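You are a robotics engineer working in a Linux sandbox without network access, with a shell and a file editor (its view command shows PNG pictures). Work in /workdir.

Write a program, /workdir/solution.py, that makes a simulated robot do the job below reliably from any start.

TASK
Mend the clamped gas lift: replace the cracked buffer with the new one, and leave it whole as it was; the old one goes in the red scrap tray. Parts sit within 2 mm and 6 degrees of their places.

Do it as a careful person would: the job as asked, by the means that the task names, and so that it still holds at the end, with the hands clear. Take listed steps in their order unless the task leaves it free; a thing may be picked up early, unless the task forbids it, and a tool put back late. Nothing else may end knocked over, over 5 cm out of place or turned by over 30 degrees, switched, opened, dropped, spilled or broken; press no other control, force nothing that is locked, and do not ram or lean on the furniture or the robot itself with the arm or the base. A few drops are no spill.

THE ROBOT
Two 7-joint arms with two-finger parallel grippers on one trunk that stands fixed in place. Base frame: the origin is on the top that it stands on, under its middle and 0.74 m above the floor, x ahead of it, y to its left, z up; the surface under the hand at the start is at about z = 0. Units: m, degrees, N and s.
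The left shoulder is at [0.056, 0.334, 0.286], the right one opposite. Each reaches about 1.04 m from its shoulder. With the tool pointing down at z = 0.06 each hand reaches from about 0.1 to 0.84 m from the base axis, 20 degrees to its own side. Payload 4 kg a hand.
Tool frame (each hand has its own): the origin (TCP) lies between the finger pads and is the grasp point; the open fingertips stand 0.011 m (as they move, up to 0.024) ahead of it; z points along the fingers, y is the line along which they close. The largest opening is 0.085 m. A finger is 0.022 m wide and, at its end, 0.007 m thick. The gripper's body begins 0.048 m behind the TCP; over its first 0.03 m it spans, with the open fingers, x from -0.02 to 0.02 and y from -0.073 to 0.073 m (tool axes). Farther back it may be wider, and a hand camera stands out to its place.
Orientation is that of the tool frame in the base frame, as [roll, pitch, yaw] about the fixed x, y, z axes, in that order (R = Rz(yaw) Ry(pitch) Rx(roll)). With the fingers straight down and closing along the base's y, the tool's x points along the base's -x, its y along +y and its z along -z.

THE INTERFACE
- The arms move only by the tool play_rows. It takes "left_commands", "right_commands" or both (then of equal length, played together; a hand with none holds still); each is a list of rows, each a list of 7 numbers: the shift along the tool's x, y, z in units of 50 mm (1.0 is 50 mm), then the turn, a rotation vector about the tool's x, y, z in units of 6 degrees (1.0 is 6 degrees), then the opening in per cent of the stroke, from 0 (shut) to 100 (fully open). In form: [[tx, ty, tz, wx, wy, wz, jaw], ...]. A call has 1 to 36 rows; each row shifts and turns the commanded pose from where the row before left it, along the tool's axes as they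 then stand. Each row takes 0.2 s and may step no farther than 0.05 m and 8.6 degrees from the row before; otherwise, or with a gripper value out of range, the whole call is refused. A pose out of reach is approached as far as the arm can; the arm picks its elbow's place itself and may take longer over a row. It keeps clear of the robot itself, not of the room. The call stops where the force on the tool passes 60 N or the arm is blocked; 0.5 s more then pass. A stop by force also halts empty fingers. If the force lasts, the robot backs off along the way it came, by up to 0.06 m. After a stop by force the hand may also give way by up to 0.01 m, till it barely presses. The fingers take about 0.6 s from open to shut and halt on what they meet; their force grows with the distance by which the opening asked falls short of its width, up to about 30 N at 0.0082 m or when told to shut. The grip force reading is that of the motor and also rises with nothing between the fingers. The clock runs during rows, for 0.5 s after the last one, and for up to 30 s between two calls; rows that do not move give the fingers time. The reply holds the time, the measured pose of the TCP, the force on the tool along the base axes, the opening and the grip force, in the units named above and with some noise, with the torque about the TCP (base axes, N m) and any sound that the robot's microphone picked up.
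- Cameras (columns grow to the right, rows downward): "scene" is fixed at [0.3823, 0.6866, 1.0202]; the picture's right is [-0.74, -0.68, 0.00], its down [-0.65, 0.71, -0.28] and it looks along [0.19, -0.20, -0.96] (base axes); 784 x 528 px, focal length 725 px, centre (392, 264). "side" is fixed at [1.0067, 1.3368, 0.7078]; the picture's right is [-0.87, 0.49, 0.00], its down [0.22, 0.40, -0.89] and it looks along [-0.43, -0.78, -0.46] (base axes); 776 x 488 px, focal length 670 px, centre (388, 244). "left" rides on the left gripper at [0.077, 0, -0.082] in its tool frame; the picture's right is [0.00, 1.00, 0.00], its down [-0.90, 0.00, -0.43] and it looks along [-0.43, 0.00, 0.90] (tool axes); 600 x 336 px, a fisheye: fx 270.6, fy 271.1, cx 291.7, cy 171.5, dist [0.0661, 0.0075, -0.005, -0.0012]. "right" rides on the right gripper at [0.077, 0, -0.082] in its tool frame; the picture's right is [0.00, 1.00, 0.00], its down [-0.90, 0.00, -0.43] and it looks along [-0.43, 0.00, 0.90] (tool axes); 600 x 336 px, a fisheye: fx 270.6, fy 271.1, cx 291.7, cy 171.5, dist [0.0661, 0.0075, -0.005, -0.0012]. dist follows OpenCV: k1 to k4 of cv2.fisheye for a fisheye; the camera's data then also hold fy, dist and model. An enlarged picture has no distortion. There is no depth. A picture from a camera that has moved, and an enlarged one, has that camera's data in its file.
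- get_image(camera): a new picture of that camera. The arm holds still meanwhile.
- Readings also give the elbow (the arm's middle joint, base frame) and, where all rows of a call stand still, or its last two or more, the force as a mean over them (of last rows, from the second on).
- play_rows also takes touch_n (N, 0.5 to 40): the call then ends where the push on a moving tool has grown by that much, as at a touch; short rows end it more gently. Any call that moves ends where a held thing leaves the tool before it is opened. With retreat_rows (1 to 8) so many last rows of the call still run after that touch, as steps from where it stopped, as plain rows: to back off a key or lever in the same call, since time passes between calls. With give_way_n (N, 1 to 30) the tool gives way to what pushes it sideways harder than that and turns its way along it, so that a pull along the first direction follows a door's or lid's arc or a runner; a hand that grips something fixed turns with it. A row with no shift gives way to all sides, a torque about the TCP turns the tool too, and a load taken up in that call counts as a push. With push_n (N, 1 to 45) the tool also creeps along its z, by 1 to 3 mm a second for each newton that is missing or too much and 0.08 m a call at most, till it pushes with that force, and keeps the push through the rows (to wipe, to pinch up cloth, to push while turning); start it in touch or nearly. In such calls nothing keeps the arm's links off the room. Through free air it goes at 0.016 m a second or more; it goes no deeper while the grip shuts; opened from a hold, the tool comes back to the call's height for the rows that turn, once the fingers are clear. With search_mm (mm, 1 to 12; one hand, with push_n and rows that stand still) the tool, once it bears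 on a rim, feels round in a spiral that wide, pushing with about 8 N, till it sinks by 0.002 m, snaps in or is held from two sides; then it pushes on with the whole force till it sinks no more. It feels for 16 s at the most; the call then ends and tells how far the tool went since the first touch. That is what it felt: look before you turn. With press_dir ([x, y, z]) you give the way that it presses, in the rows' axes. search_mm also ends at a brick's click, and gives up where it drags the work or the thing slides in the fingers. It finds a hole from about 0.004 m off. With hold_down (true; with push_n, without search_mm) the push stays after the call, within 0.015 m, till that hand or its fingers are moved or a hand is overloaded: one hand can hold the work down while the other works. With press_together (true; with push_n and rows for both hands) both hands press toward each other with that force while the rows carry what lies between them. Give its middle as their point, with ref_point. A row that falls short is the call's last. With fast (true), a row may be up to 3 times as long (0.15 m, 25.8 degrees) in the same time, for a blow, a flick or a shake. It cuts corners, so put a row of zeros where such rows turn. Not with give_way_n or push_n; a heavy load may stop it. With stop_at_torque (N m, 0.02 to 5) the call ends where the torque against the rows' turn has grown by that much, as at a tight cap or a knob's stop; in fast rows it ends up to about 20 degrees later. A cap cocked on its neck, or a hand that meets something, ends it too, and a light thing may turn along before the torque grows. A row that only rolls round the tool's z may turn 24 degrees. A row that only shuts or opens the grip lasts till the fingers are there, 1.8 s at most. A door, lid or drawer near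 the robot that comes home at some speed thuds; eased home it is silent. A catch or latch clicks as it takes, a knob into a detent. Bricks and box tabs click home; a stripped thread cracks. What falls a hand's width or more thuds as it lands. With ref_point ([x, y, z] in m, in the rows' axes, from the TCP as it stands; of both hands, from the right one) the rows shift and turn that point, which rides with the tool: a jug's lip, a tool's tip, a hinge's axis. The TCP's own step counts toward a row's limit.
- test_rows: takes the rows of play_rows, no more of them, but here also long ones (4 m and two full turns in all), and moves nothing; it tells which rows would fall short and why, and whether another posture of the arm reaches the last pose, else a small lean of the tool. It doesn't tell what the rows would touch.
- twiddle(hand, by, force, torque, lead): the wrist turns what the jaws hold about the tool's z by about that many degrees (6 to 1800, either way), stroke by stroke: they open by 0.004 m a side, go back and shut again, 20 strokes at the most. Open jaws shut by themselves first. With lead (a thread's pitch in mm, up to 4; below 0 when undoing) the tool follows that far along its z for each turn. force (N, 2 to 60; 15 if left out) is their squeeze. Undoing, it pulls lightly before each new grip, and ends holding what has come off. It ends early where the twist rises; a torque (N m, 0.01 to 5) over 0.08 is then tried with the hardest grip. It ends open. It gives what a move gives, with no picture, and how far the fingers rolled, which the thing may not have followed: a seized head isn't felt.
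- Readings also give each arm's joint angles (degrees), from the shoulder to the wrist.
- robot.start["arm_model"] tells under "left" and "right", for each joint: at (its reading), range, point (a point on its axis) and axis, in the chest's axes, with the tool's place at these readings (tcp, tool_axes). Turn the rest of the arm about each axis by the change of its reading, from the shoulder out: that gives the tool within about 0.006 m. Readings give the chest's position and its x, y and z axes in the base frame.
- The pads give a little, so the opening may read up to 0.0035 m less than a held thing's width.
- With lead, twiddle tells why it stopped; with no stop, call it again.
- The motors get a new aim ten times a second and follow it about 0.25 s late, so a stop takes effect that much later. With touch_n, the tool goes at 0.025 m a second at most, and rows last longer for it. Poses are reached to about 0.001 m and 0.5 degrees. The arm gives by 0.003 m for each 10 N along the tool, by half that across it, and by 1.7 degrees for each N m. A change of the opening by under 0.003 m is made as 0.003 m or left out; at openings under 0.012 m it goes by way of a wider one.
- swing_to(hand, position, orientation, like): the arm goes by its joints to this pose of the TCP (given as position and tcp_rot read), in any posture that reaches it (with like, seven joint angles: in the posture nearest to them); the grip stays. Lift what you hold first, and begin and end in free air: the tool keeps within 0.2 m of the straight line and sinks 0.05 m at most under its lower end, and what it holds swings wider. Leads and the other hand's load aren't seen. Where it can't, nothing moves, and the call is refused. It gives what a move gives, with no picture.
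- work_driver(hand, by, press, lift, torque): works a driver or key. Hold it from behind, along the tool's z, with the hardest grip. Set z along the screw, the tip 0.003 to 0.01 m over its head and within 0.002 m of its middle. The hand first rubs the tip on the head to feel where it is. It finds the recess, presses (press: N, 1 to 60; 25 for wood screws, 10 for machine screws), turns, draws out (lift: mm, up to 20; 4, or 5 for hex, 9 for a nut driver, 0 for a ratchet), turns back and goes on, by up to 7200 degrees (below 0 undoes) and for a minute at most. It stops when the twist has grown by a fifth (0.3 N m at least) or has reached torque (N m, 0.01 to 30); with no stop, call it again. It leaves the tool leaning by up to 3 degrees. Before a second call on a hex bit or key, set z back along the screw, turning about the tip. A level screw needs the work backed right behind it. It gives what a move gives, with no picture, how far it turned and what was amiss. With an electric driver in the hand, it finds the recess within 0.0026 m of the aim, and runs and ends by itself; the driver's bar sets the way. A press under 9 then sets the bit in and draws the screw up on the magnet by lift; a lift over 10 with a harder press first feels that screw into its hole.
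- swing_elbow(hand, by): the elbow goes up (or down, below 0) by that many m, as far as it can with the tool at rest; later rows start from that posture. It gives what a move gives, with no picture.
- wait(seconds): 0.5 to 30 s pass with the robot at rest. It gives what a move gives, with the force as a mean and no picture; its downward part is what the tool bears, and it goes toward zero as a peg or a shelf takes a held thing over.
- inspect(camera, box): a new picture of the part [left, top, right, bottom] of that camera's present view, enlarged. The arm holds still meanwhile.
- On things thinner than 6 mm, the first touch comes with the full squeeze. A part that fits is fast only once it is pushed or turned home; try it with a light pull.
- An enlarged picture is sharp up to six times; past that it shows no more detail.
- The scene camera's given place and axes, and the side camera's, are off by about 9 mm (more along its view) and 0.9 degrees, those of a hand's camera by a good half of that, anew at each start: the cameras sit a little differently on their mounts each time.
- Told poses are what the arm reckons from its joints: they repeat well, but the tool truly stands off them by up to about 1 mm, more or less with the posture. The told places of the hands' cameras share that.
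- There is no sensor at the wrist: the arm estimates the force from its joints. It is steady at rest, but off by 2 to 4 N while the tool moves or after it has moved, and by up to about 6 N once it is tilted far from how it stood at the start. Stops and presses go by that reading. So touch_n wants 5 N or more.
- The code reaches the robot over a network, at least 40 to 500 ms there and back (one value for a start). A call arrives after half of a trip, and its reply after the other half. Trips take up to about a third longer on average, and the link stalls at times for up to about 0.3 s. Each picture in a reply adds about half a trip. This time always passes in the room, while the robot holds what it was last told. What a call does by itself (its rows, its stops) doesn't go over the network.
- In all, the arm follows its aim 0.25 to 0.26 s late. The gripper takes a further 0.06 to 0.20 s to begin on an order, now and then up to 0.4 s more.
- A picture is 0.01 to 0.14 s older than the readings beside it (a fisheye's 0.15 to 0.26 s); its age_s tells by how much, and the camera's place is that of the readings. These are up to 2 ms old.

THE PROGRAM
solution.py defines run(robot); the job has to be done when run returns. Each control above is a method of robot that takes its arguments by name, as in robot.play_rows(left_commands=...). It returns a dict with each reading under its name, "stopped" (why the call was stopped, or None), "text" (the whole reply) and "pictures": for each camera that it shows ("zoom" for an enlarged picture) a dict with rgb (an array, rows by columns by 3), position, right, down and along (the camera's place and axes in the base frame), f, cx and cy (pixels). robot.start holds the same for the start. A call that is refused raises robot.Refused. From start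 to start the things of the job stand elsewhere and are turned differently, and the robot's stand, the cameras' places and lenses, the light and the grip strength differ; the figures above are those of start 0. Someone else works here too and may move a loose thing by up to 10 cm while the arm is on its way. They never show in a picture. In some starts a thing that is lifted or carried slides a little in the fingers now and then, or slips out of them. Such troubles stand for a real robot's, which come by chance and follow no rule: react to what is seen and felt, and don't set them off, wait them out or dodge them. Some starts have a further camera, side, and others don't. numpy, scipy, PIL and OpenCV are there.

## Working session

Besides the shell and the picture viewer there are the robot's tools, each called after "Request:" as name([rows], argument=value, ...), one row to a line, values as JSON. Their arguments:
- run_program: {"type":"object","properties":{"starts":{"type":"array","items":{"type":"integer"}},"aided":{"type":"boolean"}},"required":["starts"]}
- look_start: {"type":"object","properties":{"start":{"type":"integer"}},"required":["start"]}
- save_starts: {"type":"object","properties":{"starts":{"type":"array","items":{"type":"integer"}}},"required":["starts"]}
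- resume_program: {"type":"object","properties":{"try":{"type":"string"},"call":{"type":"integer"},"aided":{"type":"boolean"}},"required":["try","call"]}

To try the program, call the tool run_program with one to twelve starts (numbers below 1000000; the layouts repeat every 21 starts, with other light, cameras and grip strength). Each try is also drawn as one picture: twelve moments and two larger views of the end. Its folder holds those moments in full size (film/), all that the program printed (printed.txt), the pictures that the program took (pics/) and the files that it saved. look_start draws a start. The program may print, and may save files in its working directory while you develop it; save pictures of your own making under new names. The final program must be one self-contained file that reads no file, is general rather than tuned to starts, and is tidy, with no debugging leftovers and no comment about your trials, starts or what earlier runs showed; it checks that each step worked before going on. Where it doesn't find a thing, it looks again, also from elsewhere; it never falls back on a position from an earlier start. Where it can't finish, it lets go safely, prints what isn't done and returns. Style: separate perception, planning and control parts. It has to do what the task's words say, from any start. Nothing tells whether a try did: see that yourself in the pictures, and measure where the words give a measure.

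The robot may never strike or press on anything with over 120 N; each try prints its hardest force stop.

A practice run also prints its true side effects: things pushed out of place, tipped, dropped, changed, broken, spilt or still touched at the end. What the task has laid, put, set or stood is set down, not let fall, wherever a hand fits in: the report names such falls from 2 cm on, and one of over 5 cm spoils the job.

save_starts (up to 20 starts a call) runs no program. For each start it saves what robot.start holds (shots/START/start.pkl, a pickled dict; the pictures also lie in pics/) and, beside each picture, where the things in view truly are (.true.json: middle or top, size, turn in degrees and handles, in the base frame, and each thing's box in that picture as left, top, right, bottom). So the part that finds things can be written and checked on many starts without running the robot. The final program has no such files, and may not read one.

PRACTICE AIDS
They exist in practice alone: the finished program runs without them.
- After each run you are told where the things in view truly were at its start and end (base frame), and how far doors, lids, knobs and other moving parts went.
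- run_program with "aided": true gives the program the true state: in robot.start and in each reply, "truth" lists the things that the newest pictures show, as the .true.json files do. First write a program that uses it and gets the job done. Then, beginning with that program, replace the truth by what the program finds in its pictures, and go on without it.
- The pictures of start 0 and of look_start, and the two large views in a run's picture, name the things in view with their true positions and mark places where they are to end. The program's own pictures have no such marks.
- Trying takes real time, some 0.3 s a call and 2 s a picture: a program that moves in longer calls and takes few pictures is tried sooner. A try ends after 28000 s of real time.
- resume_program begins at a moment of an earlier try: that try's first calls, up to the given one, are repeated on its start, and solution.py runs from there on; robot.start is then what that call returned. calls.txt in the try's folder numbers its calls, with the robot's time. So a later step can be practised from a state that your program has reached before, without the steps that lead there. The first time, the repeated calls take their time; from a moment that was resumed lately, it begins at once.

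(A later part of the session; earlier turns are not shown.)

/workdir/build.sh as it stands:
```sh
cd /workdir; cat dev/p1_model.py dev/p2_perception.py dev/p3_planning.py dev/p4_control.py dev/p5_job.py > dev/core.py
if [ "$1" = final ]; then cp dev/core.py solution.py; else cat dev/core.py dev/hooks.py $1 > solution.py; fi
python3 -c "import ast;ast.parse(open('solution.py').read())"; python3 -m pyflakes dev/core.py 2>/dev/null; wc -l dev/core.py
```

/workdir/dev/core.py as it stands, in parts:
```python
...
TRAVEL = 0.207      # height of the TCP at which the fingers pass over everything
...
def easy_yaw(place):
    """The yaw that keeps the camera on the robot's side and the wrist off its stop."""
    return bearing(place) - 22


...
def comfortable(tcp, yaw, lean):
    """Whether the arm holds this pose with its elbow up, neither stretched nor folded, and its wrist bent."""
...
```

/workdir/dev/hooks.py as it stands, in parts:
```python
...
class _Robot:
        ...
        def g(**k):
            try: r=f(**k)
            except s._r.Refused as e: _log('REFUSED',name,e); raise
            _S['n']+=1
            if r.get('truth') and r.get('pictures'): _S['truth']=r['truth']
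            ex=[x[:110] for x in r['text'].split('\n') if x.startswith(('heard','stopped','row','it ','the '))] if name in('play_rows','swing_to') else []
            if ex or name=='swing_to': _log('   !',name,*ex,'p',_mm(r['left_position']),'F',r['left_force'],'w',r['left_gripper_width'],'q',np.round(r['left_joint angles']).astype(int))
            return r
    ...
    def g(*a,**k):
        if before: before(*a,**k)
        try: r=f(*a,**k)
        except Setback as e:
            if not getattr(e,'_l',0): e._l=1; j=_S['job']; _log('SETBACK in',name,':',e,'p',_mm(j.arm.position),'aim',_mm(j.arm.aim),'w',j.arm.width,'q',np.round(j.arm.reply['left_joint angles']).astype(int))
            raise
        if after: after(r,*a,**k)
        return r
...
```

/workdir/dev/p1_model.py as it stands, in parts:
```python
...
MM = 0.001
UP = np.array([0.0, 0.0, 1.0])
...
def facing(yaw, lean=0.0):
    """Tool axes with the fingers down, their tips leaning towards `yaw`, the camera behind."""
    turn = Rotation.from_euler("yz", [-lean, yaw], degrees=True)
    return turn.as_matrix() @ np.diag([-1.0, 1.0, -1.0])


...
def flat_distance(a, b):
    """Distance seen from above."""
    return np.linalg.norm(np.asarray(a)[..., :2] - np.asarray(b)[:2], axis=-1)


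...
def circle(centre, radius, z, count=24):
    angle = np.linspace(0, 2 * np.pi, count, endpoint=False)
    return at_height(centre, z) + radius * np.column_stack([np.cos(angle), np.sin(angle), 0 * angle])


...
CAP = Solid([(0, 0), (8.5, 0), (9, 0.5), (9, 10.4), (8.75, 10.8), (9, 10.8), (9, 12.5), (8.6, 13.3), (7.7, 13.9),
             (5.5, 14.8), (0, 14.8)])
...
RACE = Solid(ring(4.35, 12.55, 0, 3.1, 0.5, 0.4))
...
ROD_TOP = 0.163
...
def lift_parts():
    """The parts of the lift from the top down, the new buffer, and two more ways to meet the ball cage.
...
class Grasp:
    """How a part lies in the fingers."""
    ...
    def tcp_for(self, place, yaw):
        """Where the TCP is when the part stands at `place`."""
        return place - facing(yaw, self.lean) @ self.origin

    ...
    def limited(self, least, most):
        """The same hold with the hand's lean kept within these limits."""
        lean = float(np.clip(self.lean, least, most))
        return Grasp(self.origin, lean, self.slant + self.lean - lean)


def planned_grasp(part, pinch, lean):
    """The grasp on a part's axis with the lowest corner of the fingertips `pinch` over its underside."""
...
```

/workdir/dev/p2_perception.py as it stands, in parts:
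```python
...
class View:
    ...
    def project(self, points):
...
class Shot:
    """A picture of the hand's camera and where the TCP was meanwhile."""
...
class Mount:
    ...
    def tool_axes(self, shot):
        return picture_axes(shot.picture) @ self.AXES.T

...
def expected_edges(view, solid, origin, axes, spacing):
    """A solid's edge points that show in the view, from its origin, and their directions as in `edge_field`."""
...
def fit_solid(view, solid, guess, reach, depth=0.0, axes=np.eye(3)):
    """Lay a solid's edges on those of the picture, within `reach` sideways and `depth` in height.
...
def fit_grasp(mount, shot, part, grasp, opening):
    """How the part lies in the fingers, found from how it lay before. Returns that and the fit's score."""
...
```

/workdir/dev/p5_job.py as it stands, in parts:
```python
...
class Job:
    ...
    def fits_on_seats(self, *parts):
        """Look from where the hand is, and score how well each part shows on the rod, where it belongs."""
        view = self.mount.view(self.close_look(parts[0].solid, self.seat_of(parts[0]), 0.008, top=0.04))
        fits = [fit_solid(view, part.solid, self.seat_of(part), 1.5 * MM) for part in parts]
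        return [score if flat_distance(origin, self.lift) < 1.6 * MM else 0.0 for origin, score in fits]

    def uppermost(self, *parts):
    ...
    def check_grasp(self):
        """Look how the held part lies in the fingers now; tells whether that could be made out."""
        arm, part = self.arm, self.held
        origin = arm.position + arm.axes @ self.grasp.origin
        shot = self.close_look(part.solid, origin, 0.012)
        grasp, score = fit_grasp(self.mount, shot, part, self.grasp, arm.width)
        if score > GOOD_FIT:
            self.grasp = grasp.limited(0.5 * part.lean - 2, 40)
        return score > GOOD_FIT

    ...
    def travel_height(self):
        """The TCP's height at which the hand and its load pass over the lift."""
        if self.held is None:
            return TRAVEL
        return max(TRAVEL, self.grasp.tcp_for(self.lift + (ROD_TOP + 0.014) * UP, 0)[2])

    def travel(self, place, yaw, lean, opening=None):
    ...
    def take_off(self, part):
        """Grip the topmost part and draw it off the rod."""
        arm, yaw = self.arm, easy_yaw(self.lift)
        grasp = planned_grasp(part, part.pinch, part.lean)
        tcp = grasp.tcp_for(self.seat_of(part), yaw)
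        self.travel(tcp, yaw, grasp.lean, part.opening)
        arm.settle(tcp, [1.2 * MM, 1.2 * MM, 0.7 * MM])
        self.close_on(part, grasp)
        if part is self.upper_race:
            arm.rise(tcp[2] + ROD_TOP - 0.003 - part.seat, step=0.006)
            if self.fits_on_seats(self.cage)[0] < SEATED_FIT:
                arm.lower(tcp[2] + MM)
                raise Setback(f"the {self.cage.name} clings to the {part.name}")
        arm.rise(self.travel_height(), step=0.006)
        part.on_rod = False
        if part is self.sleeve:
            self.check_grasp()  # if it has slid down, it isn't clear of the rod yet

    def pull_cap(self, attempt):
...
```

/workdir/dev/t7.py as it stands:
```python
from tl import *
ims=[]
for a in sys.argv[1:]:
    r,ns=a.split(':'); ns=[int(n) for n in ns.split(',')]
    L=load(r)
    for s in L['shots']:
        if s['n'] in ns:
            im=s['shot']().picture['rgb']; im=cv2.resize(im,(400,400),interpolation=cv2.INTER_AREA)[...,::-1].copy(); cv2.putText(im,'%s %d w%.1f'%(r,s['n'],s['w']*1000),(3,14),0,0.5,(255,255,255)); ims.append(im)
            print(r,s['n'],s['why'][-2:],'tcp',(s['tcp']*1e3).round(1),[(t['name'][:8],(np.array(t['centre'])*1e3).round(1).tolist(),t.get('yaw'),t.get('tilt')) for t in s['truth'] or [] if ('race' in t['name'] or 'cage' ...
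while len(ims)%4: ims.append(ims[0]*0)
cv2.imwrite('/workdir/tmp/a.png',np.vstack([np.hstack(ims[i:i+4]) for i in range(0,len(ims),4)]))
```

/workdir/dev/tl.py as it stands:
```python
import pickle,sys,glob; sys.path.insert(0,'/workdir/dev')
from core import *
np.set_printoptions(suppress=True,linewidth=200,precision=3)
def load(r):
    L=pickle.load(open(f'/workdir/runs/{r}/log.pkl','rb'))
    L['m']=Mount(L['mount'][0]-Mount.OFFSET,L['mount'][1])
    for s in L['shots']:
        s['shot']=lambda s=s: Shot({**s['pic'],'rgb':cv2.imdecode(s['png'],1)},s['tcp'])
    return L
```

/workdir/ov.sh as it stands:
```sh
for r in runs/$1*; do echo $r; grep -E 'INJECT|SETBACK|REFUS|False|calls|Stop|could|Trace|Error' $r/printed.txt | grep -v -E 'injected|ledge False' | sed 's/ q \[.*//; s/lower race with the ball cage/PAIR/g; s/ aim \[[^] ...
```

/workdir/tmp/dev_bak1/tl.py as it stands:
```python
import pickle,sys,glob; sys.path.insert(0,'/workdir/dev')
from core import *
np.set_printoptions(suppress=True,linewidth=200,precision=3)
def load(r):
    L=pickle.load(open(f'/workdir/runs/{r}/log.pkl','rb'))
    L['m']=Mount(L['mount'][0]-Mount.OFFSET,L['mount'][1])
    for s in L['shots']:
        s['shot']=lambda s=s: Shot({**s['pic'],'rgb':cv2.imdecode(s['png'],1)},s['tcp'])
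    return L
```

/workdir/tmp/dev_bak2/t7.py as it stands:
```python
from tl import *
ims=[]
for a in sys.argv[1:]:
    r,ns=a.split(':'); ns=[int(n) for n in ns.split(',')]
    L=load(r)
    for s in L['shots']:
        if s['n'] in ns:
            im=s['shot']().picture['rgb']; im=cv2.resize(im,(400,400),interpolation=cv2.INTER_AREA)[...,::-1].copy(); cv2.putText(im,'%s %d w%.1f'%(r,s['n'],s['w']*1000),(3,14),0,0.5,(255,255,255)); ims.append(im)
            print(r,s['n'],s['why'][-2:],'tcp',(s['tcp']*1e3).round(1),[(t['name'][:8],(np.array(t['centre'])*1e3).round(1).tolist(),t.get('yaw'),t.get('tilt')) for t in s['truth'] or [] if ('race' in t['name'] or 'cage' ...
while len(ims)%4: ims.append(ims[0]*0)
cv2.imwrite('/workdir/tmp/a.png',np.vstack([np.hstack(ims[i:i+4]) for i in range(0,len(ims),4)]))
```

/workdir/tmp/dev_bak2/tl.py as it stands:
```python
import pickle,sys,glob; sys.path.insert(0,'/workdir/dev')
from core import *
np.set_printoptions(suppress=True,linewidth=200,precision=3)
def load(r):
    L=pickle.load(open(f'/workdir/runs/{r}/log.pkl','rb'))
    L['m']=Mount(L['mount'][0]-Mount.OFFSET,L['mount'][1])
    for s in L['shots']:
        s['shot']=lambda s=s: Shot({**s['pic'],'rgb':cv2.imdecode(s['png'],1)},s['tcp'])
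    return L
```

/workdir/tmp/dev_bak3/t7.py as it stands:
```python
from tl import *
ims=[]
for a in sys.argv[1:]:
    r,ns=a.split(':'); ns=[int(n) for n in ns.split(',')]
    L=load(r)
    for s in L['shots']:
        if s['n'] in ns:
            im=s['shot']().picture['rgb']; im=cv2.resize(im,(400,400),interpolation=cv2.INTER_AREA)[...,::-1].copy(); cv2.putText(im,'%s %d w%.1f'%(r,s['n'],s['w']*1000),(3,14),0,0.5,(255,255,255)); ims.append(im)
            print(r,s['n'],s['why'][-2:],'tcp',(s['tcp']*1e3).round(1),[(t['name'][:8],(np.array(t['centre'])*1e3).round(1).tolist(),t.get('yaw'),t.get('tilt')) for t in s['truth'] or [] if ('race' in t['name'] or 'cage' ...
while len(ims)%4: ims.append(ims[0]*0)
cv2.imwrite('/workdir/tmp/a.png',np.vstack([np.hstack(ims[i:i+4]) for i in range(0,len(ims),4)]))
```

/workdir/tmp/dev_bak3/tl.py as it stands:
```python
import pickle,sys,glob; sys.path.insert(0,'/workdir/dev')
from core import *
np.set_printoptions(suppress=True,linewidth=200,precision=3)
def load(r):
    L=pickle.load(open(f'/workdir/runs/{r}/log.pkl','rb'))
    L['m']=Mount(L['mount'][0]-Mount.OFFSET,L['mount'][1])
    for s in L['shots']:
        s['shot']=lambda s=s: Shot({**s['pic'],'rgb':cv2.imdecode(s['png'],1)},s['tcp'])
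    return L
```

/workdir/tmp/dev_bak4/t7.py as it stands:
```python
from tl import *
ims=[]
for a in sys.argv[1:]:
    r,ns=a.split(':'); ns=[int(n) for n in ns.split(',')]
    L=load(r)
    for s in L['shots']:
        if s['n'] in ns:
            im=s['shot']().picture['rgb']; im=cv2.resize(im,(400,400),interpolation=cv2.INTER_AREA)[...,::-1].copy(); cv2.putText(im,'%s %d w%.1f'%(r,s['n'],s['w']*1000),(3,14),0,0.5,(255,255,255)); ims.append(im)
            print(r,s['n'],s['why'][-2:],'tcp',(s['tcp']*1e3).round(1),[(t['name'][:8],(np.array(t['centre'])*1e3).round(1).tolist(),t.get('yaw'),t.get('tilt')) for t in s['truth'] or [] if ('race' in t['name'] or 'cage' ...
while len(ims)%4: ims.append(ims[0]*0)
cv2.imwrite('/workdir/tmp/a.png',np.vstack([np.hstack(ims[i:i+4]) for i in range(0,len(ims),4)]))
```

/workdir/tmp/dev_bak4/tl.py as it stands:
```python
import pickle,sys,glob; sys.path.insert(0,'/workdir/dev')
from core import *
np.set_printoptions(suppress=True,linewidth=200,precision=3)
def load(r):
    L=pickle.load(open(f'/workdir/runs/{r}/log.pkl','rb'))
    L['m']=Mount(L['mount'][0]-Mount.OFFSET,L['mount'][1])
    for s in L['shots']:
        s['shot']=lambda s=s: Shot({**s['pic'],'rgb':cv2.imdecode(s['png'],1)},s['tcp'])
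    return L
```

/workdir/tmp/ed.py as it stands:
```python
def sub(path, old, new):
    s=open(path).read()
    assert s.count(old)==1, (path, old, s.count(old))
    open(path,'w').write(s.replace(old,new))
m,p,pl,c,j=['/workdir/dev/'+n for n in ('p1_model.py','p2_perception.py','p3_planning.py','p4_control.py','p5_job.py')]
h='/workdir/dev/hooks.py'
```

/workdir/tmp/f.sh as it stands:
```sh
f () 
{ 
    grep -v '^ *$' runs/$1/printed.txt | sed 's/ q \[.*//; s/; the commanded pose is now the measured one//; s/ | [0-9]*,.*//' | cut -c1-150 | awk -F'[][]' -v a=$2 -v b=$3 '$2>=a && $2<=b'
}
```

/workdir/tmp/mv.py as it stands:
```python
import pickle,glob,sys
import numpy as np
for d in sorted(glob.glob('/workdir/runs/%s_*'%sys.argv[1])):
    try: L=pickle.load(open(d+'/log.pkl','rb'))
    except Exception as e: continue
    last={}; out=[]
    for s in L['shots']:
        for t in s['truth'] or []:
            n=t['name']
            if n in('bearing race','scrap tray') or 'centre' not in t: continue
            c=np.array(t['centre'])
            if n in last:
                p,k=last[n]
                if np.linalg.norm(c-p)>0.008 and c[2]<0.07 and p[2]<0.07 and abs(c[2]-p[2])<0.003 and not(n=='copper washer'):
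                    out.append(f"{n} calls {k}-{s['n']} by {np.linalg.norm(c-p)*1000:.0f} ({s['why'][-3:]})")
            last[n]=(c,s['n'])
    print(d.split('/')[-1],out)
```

```bash
cd /workdir/tmp; cat > e4.py <<'E'
from ed import *
sub(j,'''        if part is self.sleeve:
            self.check_grasp()  # if it has slid down, it isn't clear of the rod yet
''','')
sub(j,'''        """The TCP's height at which the hand and its load pass over the lift."""
        if self.held is None:
            return TRAVEL
        return max(TRAVEL, self.grasp.tcp_for(self.lift + (ROD_TOP + 0.014) * UP, 0)[2])
''','''        """The TCP's height at which the hand and its load pass over the lift, even if the load slides down."""
        if self.held is None:
            return TRAVEL
        clearance = 0.030 if self.held is self.sleeve else 0.014
        return max(TRAVEL, self.grasp.tcp_for(self.lift + (ROD_TOP + clearance) * UP, 0)[2])
''')
sub(j,'''        return [score if flat_distance(origin, self.lift) < 1.6 * MM else 0.0 for origin, score in fits]
''','''        play = 1.6 * MM if parts[0].thin else 2.6 * MM
        return [score if flat_distance(origin, self.lift) < play else 0.0 for origin, score in fits]
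''')
E
python3 e4.py; cd ..; sh build.sh; cd dev; cat > t23.py <<'E'
from tl import *
P=lift_parts()
for lift in ([.708,.508,0],[.673,.473,0]):
  lift=np.array(lift)
  for part in (P[0],P[2],P[8]):
    print(part.name,[(l,[int(comfortable(planned_grasp(part,part.pinch,l).tcp_for(lift+z*UP,easy_yaw(lift)),easy_yaw(lift),l)) for z in (part.seat,ROD_TOP+(0.03 if part is P[2] else 0.014))]) for l in (0,5,12,15,24,27,30,36,39)])
E
python3 t23.py
```

```text
1575 dev/core.py
cap [(0, [1, 1]), (5, [1, 1]), (12, [1, 1]), (15, [1, 1]), (24, [1, 1]), (27, [1, 1]), (30, [1, 1]), (36, [1, 1]), (39, [1, 1])]
sleeve [(0, [1, 0]), (5, [1, 0]), (12, [1, 1]), (15, [1, 1]), (24, [1, 1]), (27, [1, 1]), (30, [1, 1]), (36, [1, 1]), (39, [1, 1])]
lower race with the ball cage [(0, [1, 1]), (5, [1, 1]), (12, [1, 1]), (15, [1, 1]), (24, [1, 1]), (27, [1, 1]), (30, [1, 1]), (36, [1, 1]), (39, [1, 1])]
cap [(0, [1, 1]), (5, [1, 1]), (12, [1, 1]), (15, [1, 1]), (24, [1, 1]), (27, [1, 1]), (30, [1, 1]), (36, [1, 1]), (39, [1, 1])]
sleeve [(0, [1, 1]), (5, [1, 1]), (12, [1, 1]), (15, [1, 1]), (24, [1, 1]), (27, [1, 1]), (30, [1, 1]), (36, [1, 1]), (39, [1, 1])]
lower race with the ball cage [(0, [1, 1]), (5, [1, 1]), (12, [1, 1]), (15, [1, 1]), (24, [1, 1]), (27, [1, 1]), (30, [1, 1]), (36, [1, 1]), (39, [1, 1])]
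```

```bash
cd /workdir/tmp; python3 - <<'E'
from ed import *
sub(j,"grasp.limited(0.5 * part.lean - 2, 40)","grasp.limited(0.7 * part.lean - 2, 40)")
E
cd ..; sh build.sh
```

```text
1575 dev/core.py
```

Request:
run_program(starts=[116,124,126,127,128,129,130,131,132,133,134,135], aided=true)

```text
start 116: the program ran to its end; ended at 459 s after 311 calls; force stops 0; side effects: none; picture: runs/062_start116/film.png
truly, at the start (base frame, m): new buffer middle [0.564, 0.376, 0.008], turned -147.0 degrees; outer sleeve middle [0.708, 0.508, 0.094], turned -135.0 degrees; copper washer middle [0.708, 0.508, 0.153], turned -135.0 degrees; retaining cap middle [0.708, 0.508, 0.163], turned -135.0 degrees; scrap tray top [0.61, 0.57, 0.004], turned -170.0 degrees; red scrap tray middle [0.61, 0.57, 0.013], turned -170.0 degrees; leaflet middle [0.725, 0.28, 0.133], turned -131.0 degrees
truly, at the end (base frame, m): new buffer middle [0.708, 0.509, 0.123], turned -83.0 degrees; outer sleeve middle [0.708, 0.508, 0.094], turned -136.0 degrees; copper washer middle [0.708, 0.508, 0.153], turned -118.0 degrees; retaining cap middle [0.708, 0.508, 0.163], turned -178.0 degrees; cracked buffer middle [0.61, 0.569, 0.012], turned 158.0 degrees; scrap tray top [0.61, 0.57, 0.004], turned -170.0 degrees; red scrap tray middle [0.61, 0.57, 0.013], turned -170.0 degrees; leaflet middle [0.725, 0.28, 0.133], turned -131.0 degrees

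start 124: the program ran to its end; ended at 463 s after 311 calls; force stops 0; side effects: none; picture: runs/062_start124/film.png
truly, at the start (base frame, m): new buffer middle [0.571, 0.501, 0.008], turned 77.0 degrees; outer sleeve middle [0.708, 0.508, 0.094], turned -135.0 degrees; copper washer middle [0.708, 0.508, 0.153], turned -135.0 degrees; retaining cap middle [0.708, 0.508, 0.163], turned -135.0 degrees; scrap tray top [0.475, 0.346, 0.004], turned -135.0 degrees; red scrap tray middle [0.475, 0.346, 0.013], turned -135.0 degrees
truly, at the end (base frame, m): new buffer middle [0.708, 0.508, 0.123], turned 73.0 degrees; outer sleeve middle [0.708, 0.508, 0.094], turned -136.0 degrees; copper washer middle [0.708, 0.508, 0.153], turned -120.0 degrees; retaining cap middle [0.708, 0.508, 0.163], turned -120.0 degrees; cracked buffer middle [0.477, 0.343, 0.012], turned -148.0 degrees; scrap tray top [0.475, 0.346, 0.004], turned -135.0 degrees; red scrap tray middle [0.475, 0.346, 0.013], turned -135.0 degrees; leaflet middle [0.756, 0.281, 0.133], turned -134.0 degrees

start 126: the program ran to its end; ended at 613 s after 326 calls; force stops 0; side effects: none; picture: runs/062_start126/film.png
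truly, at the start (base frame, m): new buffer middle [0.555, 0.419, 0.008], turned 96.0 degrees; outer sleeve middle [0.708, 0.508, 0.094], turned -135.0 degrees; copper washer middle [0.708, 0.508, 0.153], turned -135.0 degrees; retaining cap middle [0.708, 0.508, 0.163], turned -135.0 degrees; scrap tray top [0.606, 0.536, 0.004], turned -151.0 degrees; red scrap tray middle [0.606, 0.536, 0.013], turned -151.0 degrees
truly, at the end (base frame, m): new buffer middle [0.708, 0.508, 0.123], turned 150.0 degrees; outer sleeve middle [0.708, 0.508, 0.094], turned -136.0 degrees; copper washer middle [0.708, 0.509, 0.153], turned -121.0 degrees; retaining cap middle [0.708, 0.508, 0.163], turned -123.0 degrees; cracked buffer middle [0.606, 0.534, 0.012], turned -170.0 degrees; scrap tray top [0.606, 0.536, 0.004], turned -151.0 degrees; red scrap tray middle [0.606, 0.536, 0.013], turned -151.0 degrees; leaflet middle [0.712, 0.251, 0.133], turned -137.0 degrees

start 127: the program ran to its end; ended at 527 s after 315 calls; force stops 0; side effects: none; picture: runs/062_start127/film.png
truly, at the start (base frame, m): new buffer middle [0.617, 0.452, 0.008], turned -166.0 degrees; outer sleeve middle [0.708, 0.508, 0.094], turned -135.0 degrees; copper washer middle [0.708, 0.508, 0.153], turned -135.0 degrees; retaining cap middle [0.708, 0.508, 0.163], turned -135.0 degrees; scrap tray top [0.47, 0.406, 0.004], turned 114.0 degrees; red scrap tray middle [0.47, 0.406, 0.013], turned 114.0 degrees; leaflet middle [0.684, 0.235, 0.133], turned -130.0 degrees
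truly, at the end (base frame, m): new buffer middle [0.708, 0.508, 0.123], turned -74.0 degrees; outer sleeve middle [0.708, 0.508, 0.094], turned -135.0 degrees; copper washer middle [0.708, 0.508, 0.153], turned -152.0 degrees; retaining cap middle [0.708, 0.508, 0.163], turned 144.0 degrees; cracked buffer middle [0.47, 0.405, 0.012], turned 101.0 degrees; scrap tray top [0.47, 0.406, 0.004], turned 114.0 degrees; red scrap tray middle [0.47, 0.406, 0.013], turned 114.0 degrees; leaflet middle [0.684, 0.235, 0.133], turned -130.0 degrees

start 128: the program ran to its end; ended at 459 s after 315 calls; force stops 0; side effects: none; picture: runs/062_start128/film.png
truly, at the start (base frame, m): new buffer middle [0.615, 0.541, 0.008], turned 100.0 degrees; outer sleeve middle [0.708, 0.508, 0.094], turned -135.0 degrees; copper washer middle [0.708, 0.508, 0.153], turned -135.0 degrees; retaining cap middle [0.708, 0.508, 0.163], turned -135.0 degrees; scrap tray top [0.505, 0.464, 0.004], turned 50.0 degrees
truly, at the end (base frame, m): new buffer middle [0.708, 0.509, 0.123], turned 160.0 degrees; outer sleeve middle [0.708, 0.508, 0.094], turned -135.0 degrees; copper washer middle [0.708, 0.509, 0.153], turned 151.0 degrees; retaining cap middle [0.708, 0.508, 0.163], turned -121.0 degrees; cracked buffer middle [0.506, 0.462, 0.012], turned -149.0 degrees; scrap tray top [0.505, 0.464, 0.004], turned 50.0 degrees; red scrap tray middle [0.505, 0.464, 0.013], turned 50.0 degrees; leaflet middle [0.688, 0.262, 0.133], turned -132.0 degrees

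start 129: the program ran to its end; ended at 470 s after 313 calls; force stops 0; side effects: none; picture: runs/062_start129/film.png
truly, at the start (base frame, m): new buffer middle [0.567, 0.5, 0.008], turned 52.0 degrees; outer sleeve middle [0.708, 0.508, 0.094], turned -135.0 degrees; copper washer middle [0.708, 0.508, 0.153], turned -135.0 degrees; retaining cap middle [0.708, 0.508, 0.163], turned -135.0 degrees; scrap tray top [0.475, 0.346, 0.004], turned -135.0 degrees; red scrap tray middle [0.475, 0.346, 0.013], turned -135.0 degrees
truly, at the end (base frame, m): new buffer middle [0.708, 0.509, 0.123], turned 51.0 degrees; outer sleeve middle [0.708, 0.509, 0.094], turned -136.0 degrees; copper washer middle [0.708, 0.509, 0.153], turned -120.0 degrees; retaining cap middle [0.708, 0.508, 0.163], turned -127.0 degrees; cracked buffer middle [0.476, 0.344, 0.012], turned -163.0 degrees; scrap tray top [0.475, 0.346, 0.004], turned -135.0 degrees; red scrap tray middle [0.475, 0.346, 0.013], turned -135.0 degrees; leaflet middle [0.715, 0.305, 0.133], turned -137.0 degrees

start 130: the program ran to its end; ended at 499 s after 323 calls; force stops 0; side effects: none; picture: runs/062_start130/film.png
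truly, at the start (base frame, m): new buffer middle [0.596, 0.522, 0.008], turned 144.0 degrees; outer sleeve middle [0.673, 0.473, 0.094], turned -135.0 degrees; copper washer middle [0.673, 0.473, 0.153], turned -135.0 degrees; retaining cap middle [0.673, 0.473, 0.163], turned -135.0 degrees; scrap tray top [0.438, 0.391, 0.004], turned -153.0 degrees; leaflet middle [0.641, 0.214, 0.133], turned -139.0 degrees; red scrap tray middle [0.438, 0.391, 0.013], turned -153.0 degrees
truly, at the end (base frame, m): new buffer middle [0.673, 0.473, 0.123], turned -140.0 degrees; outer sleeve middle [0.673, 0.473, 0.094], turned -141.0 degrees; copper washer middle [0.673, 0.473, 0.153], turned 44.0 degrees; retaining cap middle [0.673, 0.473, 0.163], turned -122.0 degrees; cracked buffer middle [0.437, 0.389, 0.012], turned 162.0 degrees; scrap tray top [0.438, 0.391, 0.004], turned -153.0 degrees; red scrap tray middle [0.438, 0.391, 0.013], turned -153.0 degrees; leaflet middle [0.641, 0.214, 0.133], turned -139.0 degrees

start 131: the program ran to its end; ended at 505 s after 315 calls; force stops 0; side effects: none; picture: runs/062_start131/film.png
truly, at the start (base frame, m): new buffer middle [0.48, 0.482, 0.008], turned 168.0 degrees; outer sleeve middle [0.708, 0.508, 0.094], turned -135.0 degrees; copper washer middle [0.708, 0.508, 0.153], turned -135.0 degrees; retaining cap middle [0.708, 0.508, 0.163], turned -135.0 degrees; scrap tray top [0.582, 0.401, 0.004], turned -130.0 degrees; red scrap tray middle [0.582, 0.401, 0.013], turned -130.0 degrees
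truly, at the end (base frame, m): new buffer middle [0.708, 0.509, 0.123], turned 19.0 degrees; outer sleeve middle [0.708, 0.508, 0.094], turned -135.0 degrees; copper washer middle [0.708, 0.509, 0.153], turned -120.0 degrees; retaining cap middle [0.708, 0.508, 0.163], turned 143.0 degrees; cracked buffer middle [0.582, 0.402, 0.012], turned -149.0 degrees; scrap tray top [0.582, 0.401, 0.004], turned -130.0 degrees; red scrap tray middle [0.582, 0.401, 0.013], turned -130.0 degrees; leaflet middle [0.686, 0.275, 0.133], turned -135.0 degrees

start 132: the program ran to its end; ended at 501 s after 318 calls; force stops 0; side effects: none; picture: runs/062_start132/film.png
truly, at the start (base frame, m): new buffer middle [0.645, 0.654, 0.008], turned 101.0 degrees; outer sleeve middle [0.708, 0.508, 0.094], turned -135.0 degrees; copper washer middle [0.708, 0.508, 0.153], turned -135.0 degrees; retaining cap middle [0.708, 0.508, 0.163], turned -135.0 degrees; scrap tray top [0.475, 0.346, 0.004], turned -135.0 degrees; red scrap tray middle [0.475, 0.346, 0.013], turned -135.0 degrees
truly, at the end (base frame, m): new buffer middle [0.708, 0.508, 0.123], turned -31.0 degrees; outer sleeve middle [0.708, 0.508, 0.094], turned -136.0 degrees; copper washer middle [0.708, 0.508, 0.153], turned -142.0 degrees; retaining cap middle [0.708, 0.508, 0.163], turned -120.0 degrees; cracked buffer middle [0.476, 0.344, 0.012], turned -164.0 degrees; scrap tray top [0.474, 0.345, 0.004], turned -135.0 degrees; red scrap tray middle [0.474, 0.345, 0.013], turned -135.0 degrees; leaflet middle [0.727, 0.285, 0.133], turned -132.0 degrees

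start 133: the program ran to its end; ended at 537 s after 320 calls; force stops 0; side effects: none; picture: runs/062_start133/film.png
truly, at the start (base frame, m): new buffer middle [0.55, 0.52, 0.008], turned -170.0 degrees; outer sleeve middle [0.708, 0.508, 0.094], turned -135.0 degrees; copper washer middle [0.708, 0.508, 0.153], turned -135.0 degrees; retaining cap middle [0.708, 0.508, 0.163], turned -135.0 degrees; scrap tray top [0.475, 0.346, 0.004], turned -135.0 degrees; red scrap tray middle [0.475, 0.346, 0.013], turned -135.0 degrees
truly, at the end (base frame, m): new buffer middle [0.708, 0.508, 0.123], turned -174.0 degrees; outer sleeve middle [0.707, 0.508, 0.094], turned -135.0 degrees; copper washer middle [0.708, 0.509, 0.153], turned -132.0 degrees; retaining cap middle [0.708, 0.508, 0.163], turned -121.0 degrees; cracked buffer middle [0.476, 0.344, 0.012], turned -163.0 degrees; scrap tray top [0.475, 0.346, 0.004], turned -135.0 degrees; red scrap tray middle [0.475, 0.346, 0.013], turned -135.0 degrees; leaflet middle [0.701, 0.256, 0.133], turned -135.0 degrees

start 134: the program ran to its end; ended at 469 s after 323 calls; force stops 0; side effects: none; picture: runs/062_start134/film.png
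truly, at the start (base frame, m): new buffer middle [0.604, 0.38, 0.008], turned 131.0 degrees; outer sleeve middle [0.708, 0.508, 0.094], turned -135.0 degrees; copper washer middle [0.708, 0.508, 0.153], turned -135.0 degrees; retaining cap middle [0.708, 0.508, 0.163], turned -135.0 degrees; scrap tray top [0.513, 0.479, 0.004], turned 55.0 degrees; red scrap tray middle [0.513, 0.479, 0.013], turned 55.0 degrees
truly, at the end (base frame, m): new buffer middle [0.708, 0.508, 0.123], turned 144.0 degrees; outer sleeve middle [0.708, 0.508, 0.094], turned -136.0 degrees; copper washer middle [0.708, 0.509, 0.153], turned -119.0 degrees; retaining cap middle [0.708, 0.508, 0.163], turned -120.0 degrees; cracked buffer middle [0.511, 0.478, 0.012], turned -133.0 degrees; scrap tray top [0.505, 0.468, 0.004], turned 53.0 degrees; red scrap tray middle [0.505, 0.468, 0.013], turned 53.0 degrees; leaflet middle [0.744, 0.269, 0.133], turned -134.0 degrees

start 135: the program ran to its end; ended at 556 s after 321 calls; force stops 0; side effects: none; picture: runs/062_start135/film.png
truly, at the start (base frame, m): new buffer middle [0.656, 0.594, 0.008], turned 96.0 degrees; outer sleeve middle [0.708, 0.508, 0.094], turned -135.0 degrees; copper washer middle [0.708, 0.508, 0.153], turned -135.0 degrees; retaining cap middle [0.708, 0.508, 0.163], turned -135.0 degrees; scrap tray top [0.475, 0.346, 0.004], turned -135.0 degrees
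truly, at the end (base frame, m): new buffer middle [0.708, 0.508, 0.123], turned 88.0 degrees; outer sleeve middle [0.707, 0.508, 0.094], turned -136.0 degrees; copper washer middle [0.708, 0.509, 0.153], turned -148.0 degrees; retaining cap middle [0.708, 0.508, 0.163], turned 143.0 degrees; cracked buffer middle [0.473, 0.346, 0.012], turned -163.0 degrees; scrap tray top [0.474, 0.346, 0.004], turned -135.0 degrees; red scrap tray middle [0.474, 0.346, 0.013], turned -135.0 degrees; leaflet middle [0.741, 0.304, 0.133], turned -138.0 degrees
```

```bash
cd /workdir; sh ov.sh 062 | grep -v calls; python3 tmp/slips.py 62 | cut -c1-150 | grep -v Counter; python3 tmp/mv.py 062 | grep -v '\[\]'; grep -E "tray|!| set " runs/062_start134/printed.txt | sed 's/ q \[.*//; s/; the commanded pose is now the measured one//' | cut -c1-170
```

```text
runs/062_start116
runs/062_start124
runs/062_start126
runs/062_start127
runs/062_start128
runs/062_start129
runs/062_start130
runs/062_start131
runs/062_start132
runs/062_start133
runs/062_start134
runs/062_start135
062_start116    slid cap off call +9 [-3.7 -0.   5.1] 12.0 12.0 0.56 17.5
062_start124    slid upper race fetch call +4 [-2.1  0.   2.6] 0.0 0.0 0.41 24.4
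062_start126    slid cap off call +9 [-3.3  0.   6.9] 12.0 15.4 0.57 17.7
062_start126    slid new buffer fetch call +14 [ 0.3  0.  -3. ] -0.4 -0.6 0.47 22.1
062_start127    slid cap off call +9 [-3.3 -0.   5. ] 12.0 11.7 0.56 17.5
062_start128    slid opper washer fetch call +4 [-0.2  0.  -2.9] 0.0 0.0 0.63 25.5
062_start129    slid cap off call +9 [-3.2  0.   5.3] 12.0 13.8 0.54 17.6
062_start132    slid cap off call +9 [-1.6 -0.   2. ] 12.0 11.6 0.56 17.7
062_start134 ["red scrap tray calls 148-155 by 14 (['locate', 'search_poses', 'survey'])"]
[27] tray (array([513.1, 476.6,   0.2]), 60) buffer [601.1 378.6   0.2] tone [-0.13, 0.09, 5.0]
[30]    ! swing_to p [702.1 511.3 265. ] F [-0.5, -2.7, -2.2] w 0.0275
[34]    ! play_rows heard: pop p [702.5 509.9 227.8] F [-0.5, -1.7, -0.6] w 0.0177
[37]    ! swing_to p [701.6 510.8 285.4] F [-2.0, -0.6, -0.6] w 0.0177
[46]   set [561.1 320.6   0.2] yaw -24 lean 12 room 12
[62]   set [602.4 379.7  15.5] yaw -17 lean 0 room 12
[75]   set [423.1 284.6   0.2] yaw -30 lean 15 room 12
[93]   set [558.1 320.2  15. ] yaw -24 lean 0 room 12
[109]   set [423.1 284.2 115.1] yaw -30 lean 0 room 12
[117]   tray [513.1 478.6   0.2] 60 0.60
[124]   set [513.1 478.6   4.2] yaw -12 lean 0 room 12
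[127]   tray [513.1 476.6   0.2] 60 0.52
[128]   intray True [511.2 478.3   4.2] 0.58
[152]   set [511.6 478.4  19.5] yaw -19 lean 0 room 12
[312]    ! play_rows heard: snap p [707.7 509.4 192.9] F [-10.1, 1.1, 25.2] w 0.0
[321]   tray [503.1 466.6   0.2] 50 0.61
[322]   intray True [508.5 477.    4.2] 0.59
The buffer is replaced, the lift is whole and the old buffer is in the scrap tray.
```

```bash
cd /workdir; . tmp/f.sh; f 062_start134 138 158; cd dev; python3 - <<'E'
from tl import *
L=load('062_start134')
for s in L['shots']:
    if 138<=s['n']<=160: print(s['n'],s['why'][-2:],(s['tcp']*1e3).round(1),[(t['name'][:8],(np.array(t['centre'])*1e3).round(1).tolist()) for t in s['truth'] if 'centre' in t and ('tray' in t['name'] or 'crack' in t['name'])])
E
python3 t7.py 062_start134:145,146,149,155 >/dev/null; sed -n 144,156p ../runs/062_start134/calls.txt
```

```text
[140] grip copper washer w 27.5 ask 23.2 g 20.6 z 35.1 settle 
[145]   seen cracked buffer [513.1 478.6   4.2] -> [511.6 478.4   4.2] [0.56] [0.34, -0.31, -0.73] | yaw -17 lean 0 room 12
[148]   grasp [ 0.6 -0.  19.6] -> [ 0.5  0.  19.6] lean 0.0->0.0 score 0.57 w 26.1
[152]   set [511.6 478.4  19.5] yaw -19 lean 0 room 12
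[156]   seen new buffer [600.9 379.1   0.2] -> [602.2 379.8   0.2] [0.67] [0.31, -1.35, 0.18] | yaw -19 lean 0 room 12
144 ['search_poses', 'survey'] [527.2 483.8 207.1] [('cracked ', [514.0, 479.0, 12.0]), ('red scra', [513.0, 479.0, 13.0])]
145 ['recognise', 'close_look'] [527.2 483.8 207.1] [('cracked ', [514.0, 479.0, 12.0]), ('red scra', [513.0, 479.0, 13.0])]
148 ['check_grasp', 'close_look'] [511.7 478.2  79. ] [('cracked ', [514.0, 479.0, 12.0]), ('red scra', [513.0, 479.0, 13.0])]
155 ['search_poses', 'survey'] [616.3 381.  205.9] [('cracked ', [511.0, 478.0, 12.0]), ('red scra', [505.0, 468.0, 13.0])]
156 ['recognise', 'close_look'] [616.3 381.  205.9] [('cracked ', [511.0, 478.0, 12.0]), ('red scra', [505.0, 468.0, 13.0])]
159 ['recognise', 'close_look'] [602.2 379.7  67.4] [('cracked ', [511.0, 478.0, 12.0]), ('red scra', [505.0, 468.0, 13.0])]
144 237.4 s get_image
145 237.6 s inspect
146 239.3 s play_rows
147 241.1 s play_rows
148 241.1 s inspect
149 242.3 s play_rows
150 244.5 s play_rows
151 245.9 s play_rows
152 247.1 s play_rows
153 248.5 s play_rows
154 250.2 s play_rows
155 250.3 s get_image
156 250.5 s inspect
```

View /workdir/tmp/a.png

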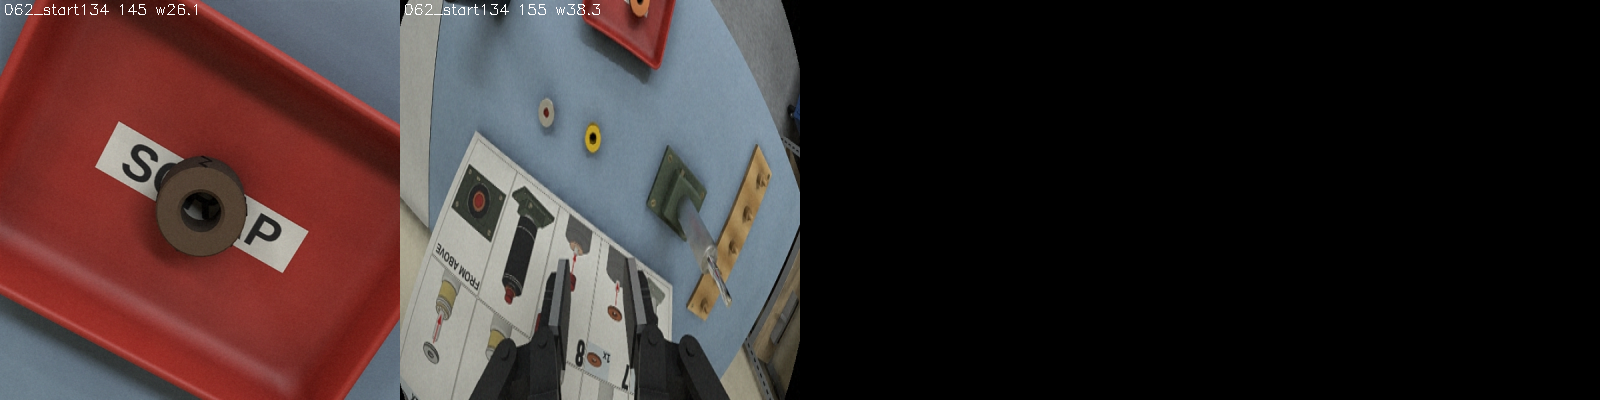

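```bash
cd /workdir; for r in runs/062*; do echo "$(grep -h 'heard: pop' $r/printed.txt | cut -c1-5) $(grep -m1 'grip cap' $r/printed.txt | cut -c1-50) $(grep -m1 '  grasp' $r/printed.txt | cut -c1-100) $(grep -m1 'heard: snap' $r/printed.txt | grep -o 'F \[[^]]*\]')"; done; cd dev; python3 t7.py 062_start126:$(grep -m1 '  grasp' ../runs/062_start126/printed.txt | cut -d']' -f1 | tr -dc 0-9) 062_start129:42 062_start124:42 062_start132:42 >/dev/null
```

```text
[34]  [33] grip cap w 17.5 ask 0.0 g 34.9 z 182.9 settle [42]   grasp [ 8.8  0.  26.5] -> [ 5.1 -0.  31.6] lean 12.0->12.0 score 0.56 w 17.5 F [-4.6, 0.4, 16.1]
[34]  [33] grip cap w 17.7 ask 0.0 g 29.8 z 182.9 settle [42]   grasp [ 8.8  0.  26.5] -> [ 8.3  0.  27.5] lean 12.0->11.3 score 0.55 w 17.7 F [-4.1, 0.2, 15.9]
[34]  [33] grip cap w 17.7 ask 0.0 g 39.4 z 183.0 settle [42]   grasp [ 8.8  0.  26.5] -> [ 5.5  0.  33.4] lean 12.0->15.4 score 0.57 w 17.7 F [-7.2, -2.6, 20.5]
[34]  [33] grip cap w 17.5 ask 0.0 g 34.9 z 183.8 settle [42]   grasp [ 8.8  0.  26.5] -> [ 5.5 -0.  31.5] lean 12.0->11.7 score 0.56 w 17.5 F [-6.8, -0.3, 25.2]
[34]  [33] grip cap w 17.7 ask 0.0 g 22.7 z 183.2 settle [42]   grasp [ 8.8  0.  26.5] -> [ 8.3  0.  28.3] lean 12.0->11.6 score 0.57 w 17.7 F [-4.3, -1.7, 16.4]
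[34]  [33] grip cap w 17.6 ask 0.0 g 45.0 z 182.9 settle [42]   grasp [ 8.8  0.  26.5] -> [ 5.6  0.  31.8] lean 12.0->13.8 score 0.54 w 17.6 F [-7.7, -2.3, 24.8]
[34]  [33] grip cap w 17.7 ask 0.0 g 34.3 z 182.6 settle [42]   grasp [ 8.8  0.  26.5] -> [ 7.4  0.  26.9] lean 12.0->9.3 score 0.54 w 17.7 F [-8.4, -2.7, 23.1]
[34]  [33] grip cap w 17.6 ask 0.0 g 26.1 z 182.2 settle [42]   grasp [ 8.8  0.  26.5] -> [ 7.9 -0.  28.3] lean 12.0->12.0 score 0.60 w 17.6 F [-9.1, -1.8, 27.4]
[34]  [33] grip cap w 17.7 ask 0.0 g 22.0 z 182.4 settle [42]   grasp [ 8.8  0.  26.5] -> [ 7.2 -0.  28.5] lean 12.0->11.6 score 0.56 w 17.7 F [-2.0, -1.3, 16.2]
[34]  [33] grip cap w 17.5 ask 0.0 g 39.5 z 183.5 settle [42]   grasp [ 8.8  0.  26.5] -> [ 8.6 -0.  28.2] lean 12.0->11.2 score 0.55 w 17.5 F [-3.0, 0.5, 16.4]
[34]  [33] grip cap w 17.7 ask 0.0 g 42.7 z 183.0 settle [42]   grasp [ 8.8  0.  26.5] -> [ 8.   0.  28.6] lean 12.0->11.3 score 0.59 w 17.7 F [-10.1, 1.1, 25.2]
[34]  [33] grip cap w 17.7 ask 0.0 g 32.7 z 183.2 settle [42]   grasp [ 8.8  0.  26.5] -> [ 7.4 -0.  28.1] lean 12.0->10.8 score 0.57 w 17.7 F [-5.8, 0.5, 25.1]
```

View /workdir/tmp/a.png

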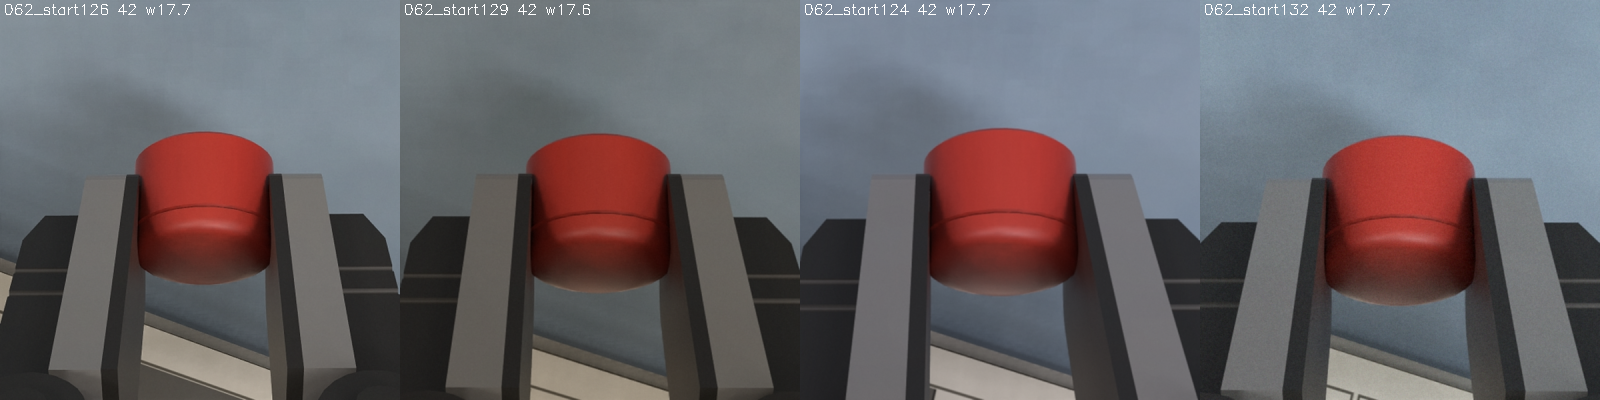

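```bash
cd /workdir/dev; cat > t24.py <<'E'
from tl import *
import time,os,collections
from multiprocessing import Pool
P={p.name:p for p in lift_parts()}
KEY={'cap':'retaining cap','sleeve':'outer sleeve','upper race':'bearing race','lower race with the ball cage':'bearing race'}
def one(r):
  L=load(r); out=[]
  for s in L['shots']:
    if 'check_grasp' not in s['why']: continue
    part=P[s['held']]; g=Grasp(*s['grasp']); shot=s['shot']()
    first=part.name=='cap' and s['n']<60
    if first: g.slant=18
    g0,s0=fit_grasp(L['m'],shot,part,g,s['w'])
    tool=L['m'].tool_axes(shot)
    T=[np.array(t['centre']) for t in s['truth'] if t['name']==KEY.get(part.name,part.name)]
    if not T: continue
    c=min(T,key=lambda c:np.linalg.norm(c-s['tcp']))
    if np.linalg.norm(c-s['tcp'])>0.08: continue
    hh=(RACE if 'with' in part.name else part.solid).height/2
    e=[]
    for gg in (g,g0):
        mid=gg.origin+facing(0,gg.lean+gg.slant).T@UP*hh
        e.append((mid-tool.T@(c-s['tcp']))*1e3)
    out.append((part.name[-12:]+('*' if first else ''),'set' if 'set_down' in s['why'] or 'hover' in s['why'] else 'put',e[0],e[1],s0))
  return out
R=[os.path.basename(d) for d in sorted(glob.glob('/workdir/runs/%s_*'%sys.argv[1]))]
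with Pool(4) as p: A=sum(p.map(one,R),[])
D=collections.defaultdict(list)
for a in A: D[a[0],a[1]].append(a[2:])
for k,v in sorted(D.items()):
    b=np.array([x[0] for x in v]); f=np.array([x[1] for x in v])
    print('%-14s %s n=%2d before mean %s sd %s | fit mean %s sd %s max %.1f minscore %.2f'%(*k,len(v),b.mean(0).round(1)[::2],b.std(0).round(1)[::2],f.mean(0).round(1)[::2],f.std(0).round(1)[::2],np.linalg.norm((f-np.median(f,0))[:,::2],axis=1).max(),min(x[2] for x in v)))
E
nproc; time python3 t24.py 062
```

```text
2
acked buffer   set n=12 before mean [ 0.1 -0.7] sd [0.7 0.7] | fit mean [-0.  -0.1] sd [0.5 0.4] max 1.0 minscore 0.46
cap            put n=13 before mean [ 0.  -0.2] sd [0.6 1.3] | fit mean [-0.6  0.5] sd [0.6 0.7] max 1.3 minscore 0.51
cap*           set n=12 before mean [-0.1  0. ] sd [0.8 0.6] | fit mean [-1.8  2.9] sd [1.2 2.2] max 5.8 minscore 0.54
he ball cage   put n=12 before mean [0.1 0. ] sd [0.5 0.6] | fit mean [-0.2  0.2] sd [0.5 0.7] max 1.5 minscore 0.55
he ball cage   set n=12 before mean [ 0.  -0.1] sd [0.7 0.4] | fit mean [-0.4  0.4] sd [0.6 0.7] max 1.9 minscore 0.55
new buffer     put n=14 before mean [ 0.1 -0.7] sd [0.6 0.8] | fit mean [ 0.3 -0.9] sd [0.5 0.8] max 1.5 minscore 0.47
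opper washer   put n=12 before mean [ 0.2 -0.3] sd [0.5 1. ] | fit mean [ 0.1 -0.5] sd [0.6 0.5] max 1.3 minscore 0.61
opper washer   set n=24 before mean [ 0.  -0.3] sd [0.5 0.5] | fit mean [-0.1 -0.4] sd [0.6 0.4] max 1.5 minscore 0.56
sleeve         put n=12 before mean [-0.  -0.3] sd [0.5 0.6] | fit mean [-0.3 -0.2] sd [0.5 0.4] max 1.3 minscore 0.50
sleeve         set n=12 before mean [ 0.1 -0.6] sd [0.6 0.6] | fit mean [-0.  -0.2] sd [0.6 0.4] max 1.5 minscore 0.54
upper race     put n=12 before mean [ 0.1 -0.6] sd [0.4 0.3] | fit mean [-0.4  0.1] sd [0.7 0.7] max 2.9 minscore 0.41
upper race     set n=12 before mean [ 0.  -0.1] sd [0.6 0.4] | fit mean [ 0.  -0.2] sd [0.6 0.5] max 1.6 minscore 0.57
real	0m29.062s
user	0m54.068s
sys	0m1.587s
```

```bash
cd /workdir/dev; cat > t25.py <<'E'
from tl import *
P={p.name:p for p in lift_parts()}
ims=[]
for r in ['062_start126','062_start129','062_start124','062_start116']:
  L=load(r)
  for s in L['shots']:
    if 'check_grasp' in s['why'] and s['n']<60 and s['held']=='cap':
        part=P['cap']; g=Grasp(s['grasp'][0],30); shot=s['shot'](); tool=facing(0,30)
        view=L['m'].view(Shot(shot.picture,np.zeros(3)),tool); o=tool@g.origin; sight=(o-view.position)/np.linalg.norm(o-view.position)
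        print(r,[round(fit_solid(view,CAP,o+sight*d*MM,1*MM)[1],2) for d in range(-6,10,2)])
        f,_=fit_solid(view,CAP,o,1*MM); pts,_=expected_edges(view,CAP,f,np.eye(3),0.4*MM)
        im=view.rgb[...,::-1].copy()
        for u in view.project(f+pts): cv2.circle(im,tuple(int(x*4) for x in u),3,(0,255,0),-1,shift=2)
        h=im.shape[0]; ims.append(cv2.resize(im[h//5:-h//5,h//5:-h//5],(450,450)))
cv2.imwrite('../tmp/a.png',np.hstack(ims))
E
python3 t25.py
```

```text
062_start126 [0.25, 0.27, 0.32, 0.42, 0.53, 0.52, 0.53, 0.52]
062_start129 [0.28, 0.28, 0.28, 0.43, 0.52, 0.53, 0.5, 0.52]
062_start124 [0.31, 0.3, 0.3, 0.49, 0.54, 0.51, 0.51, 0.5]
062_start116 [0.28, 0.32, 0.44, 0.4, 0.4, 0.52, 0.56, 0.51]
```

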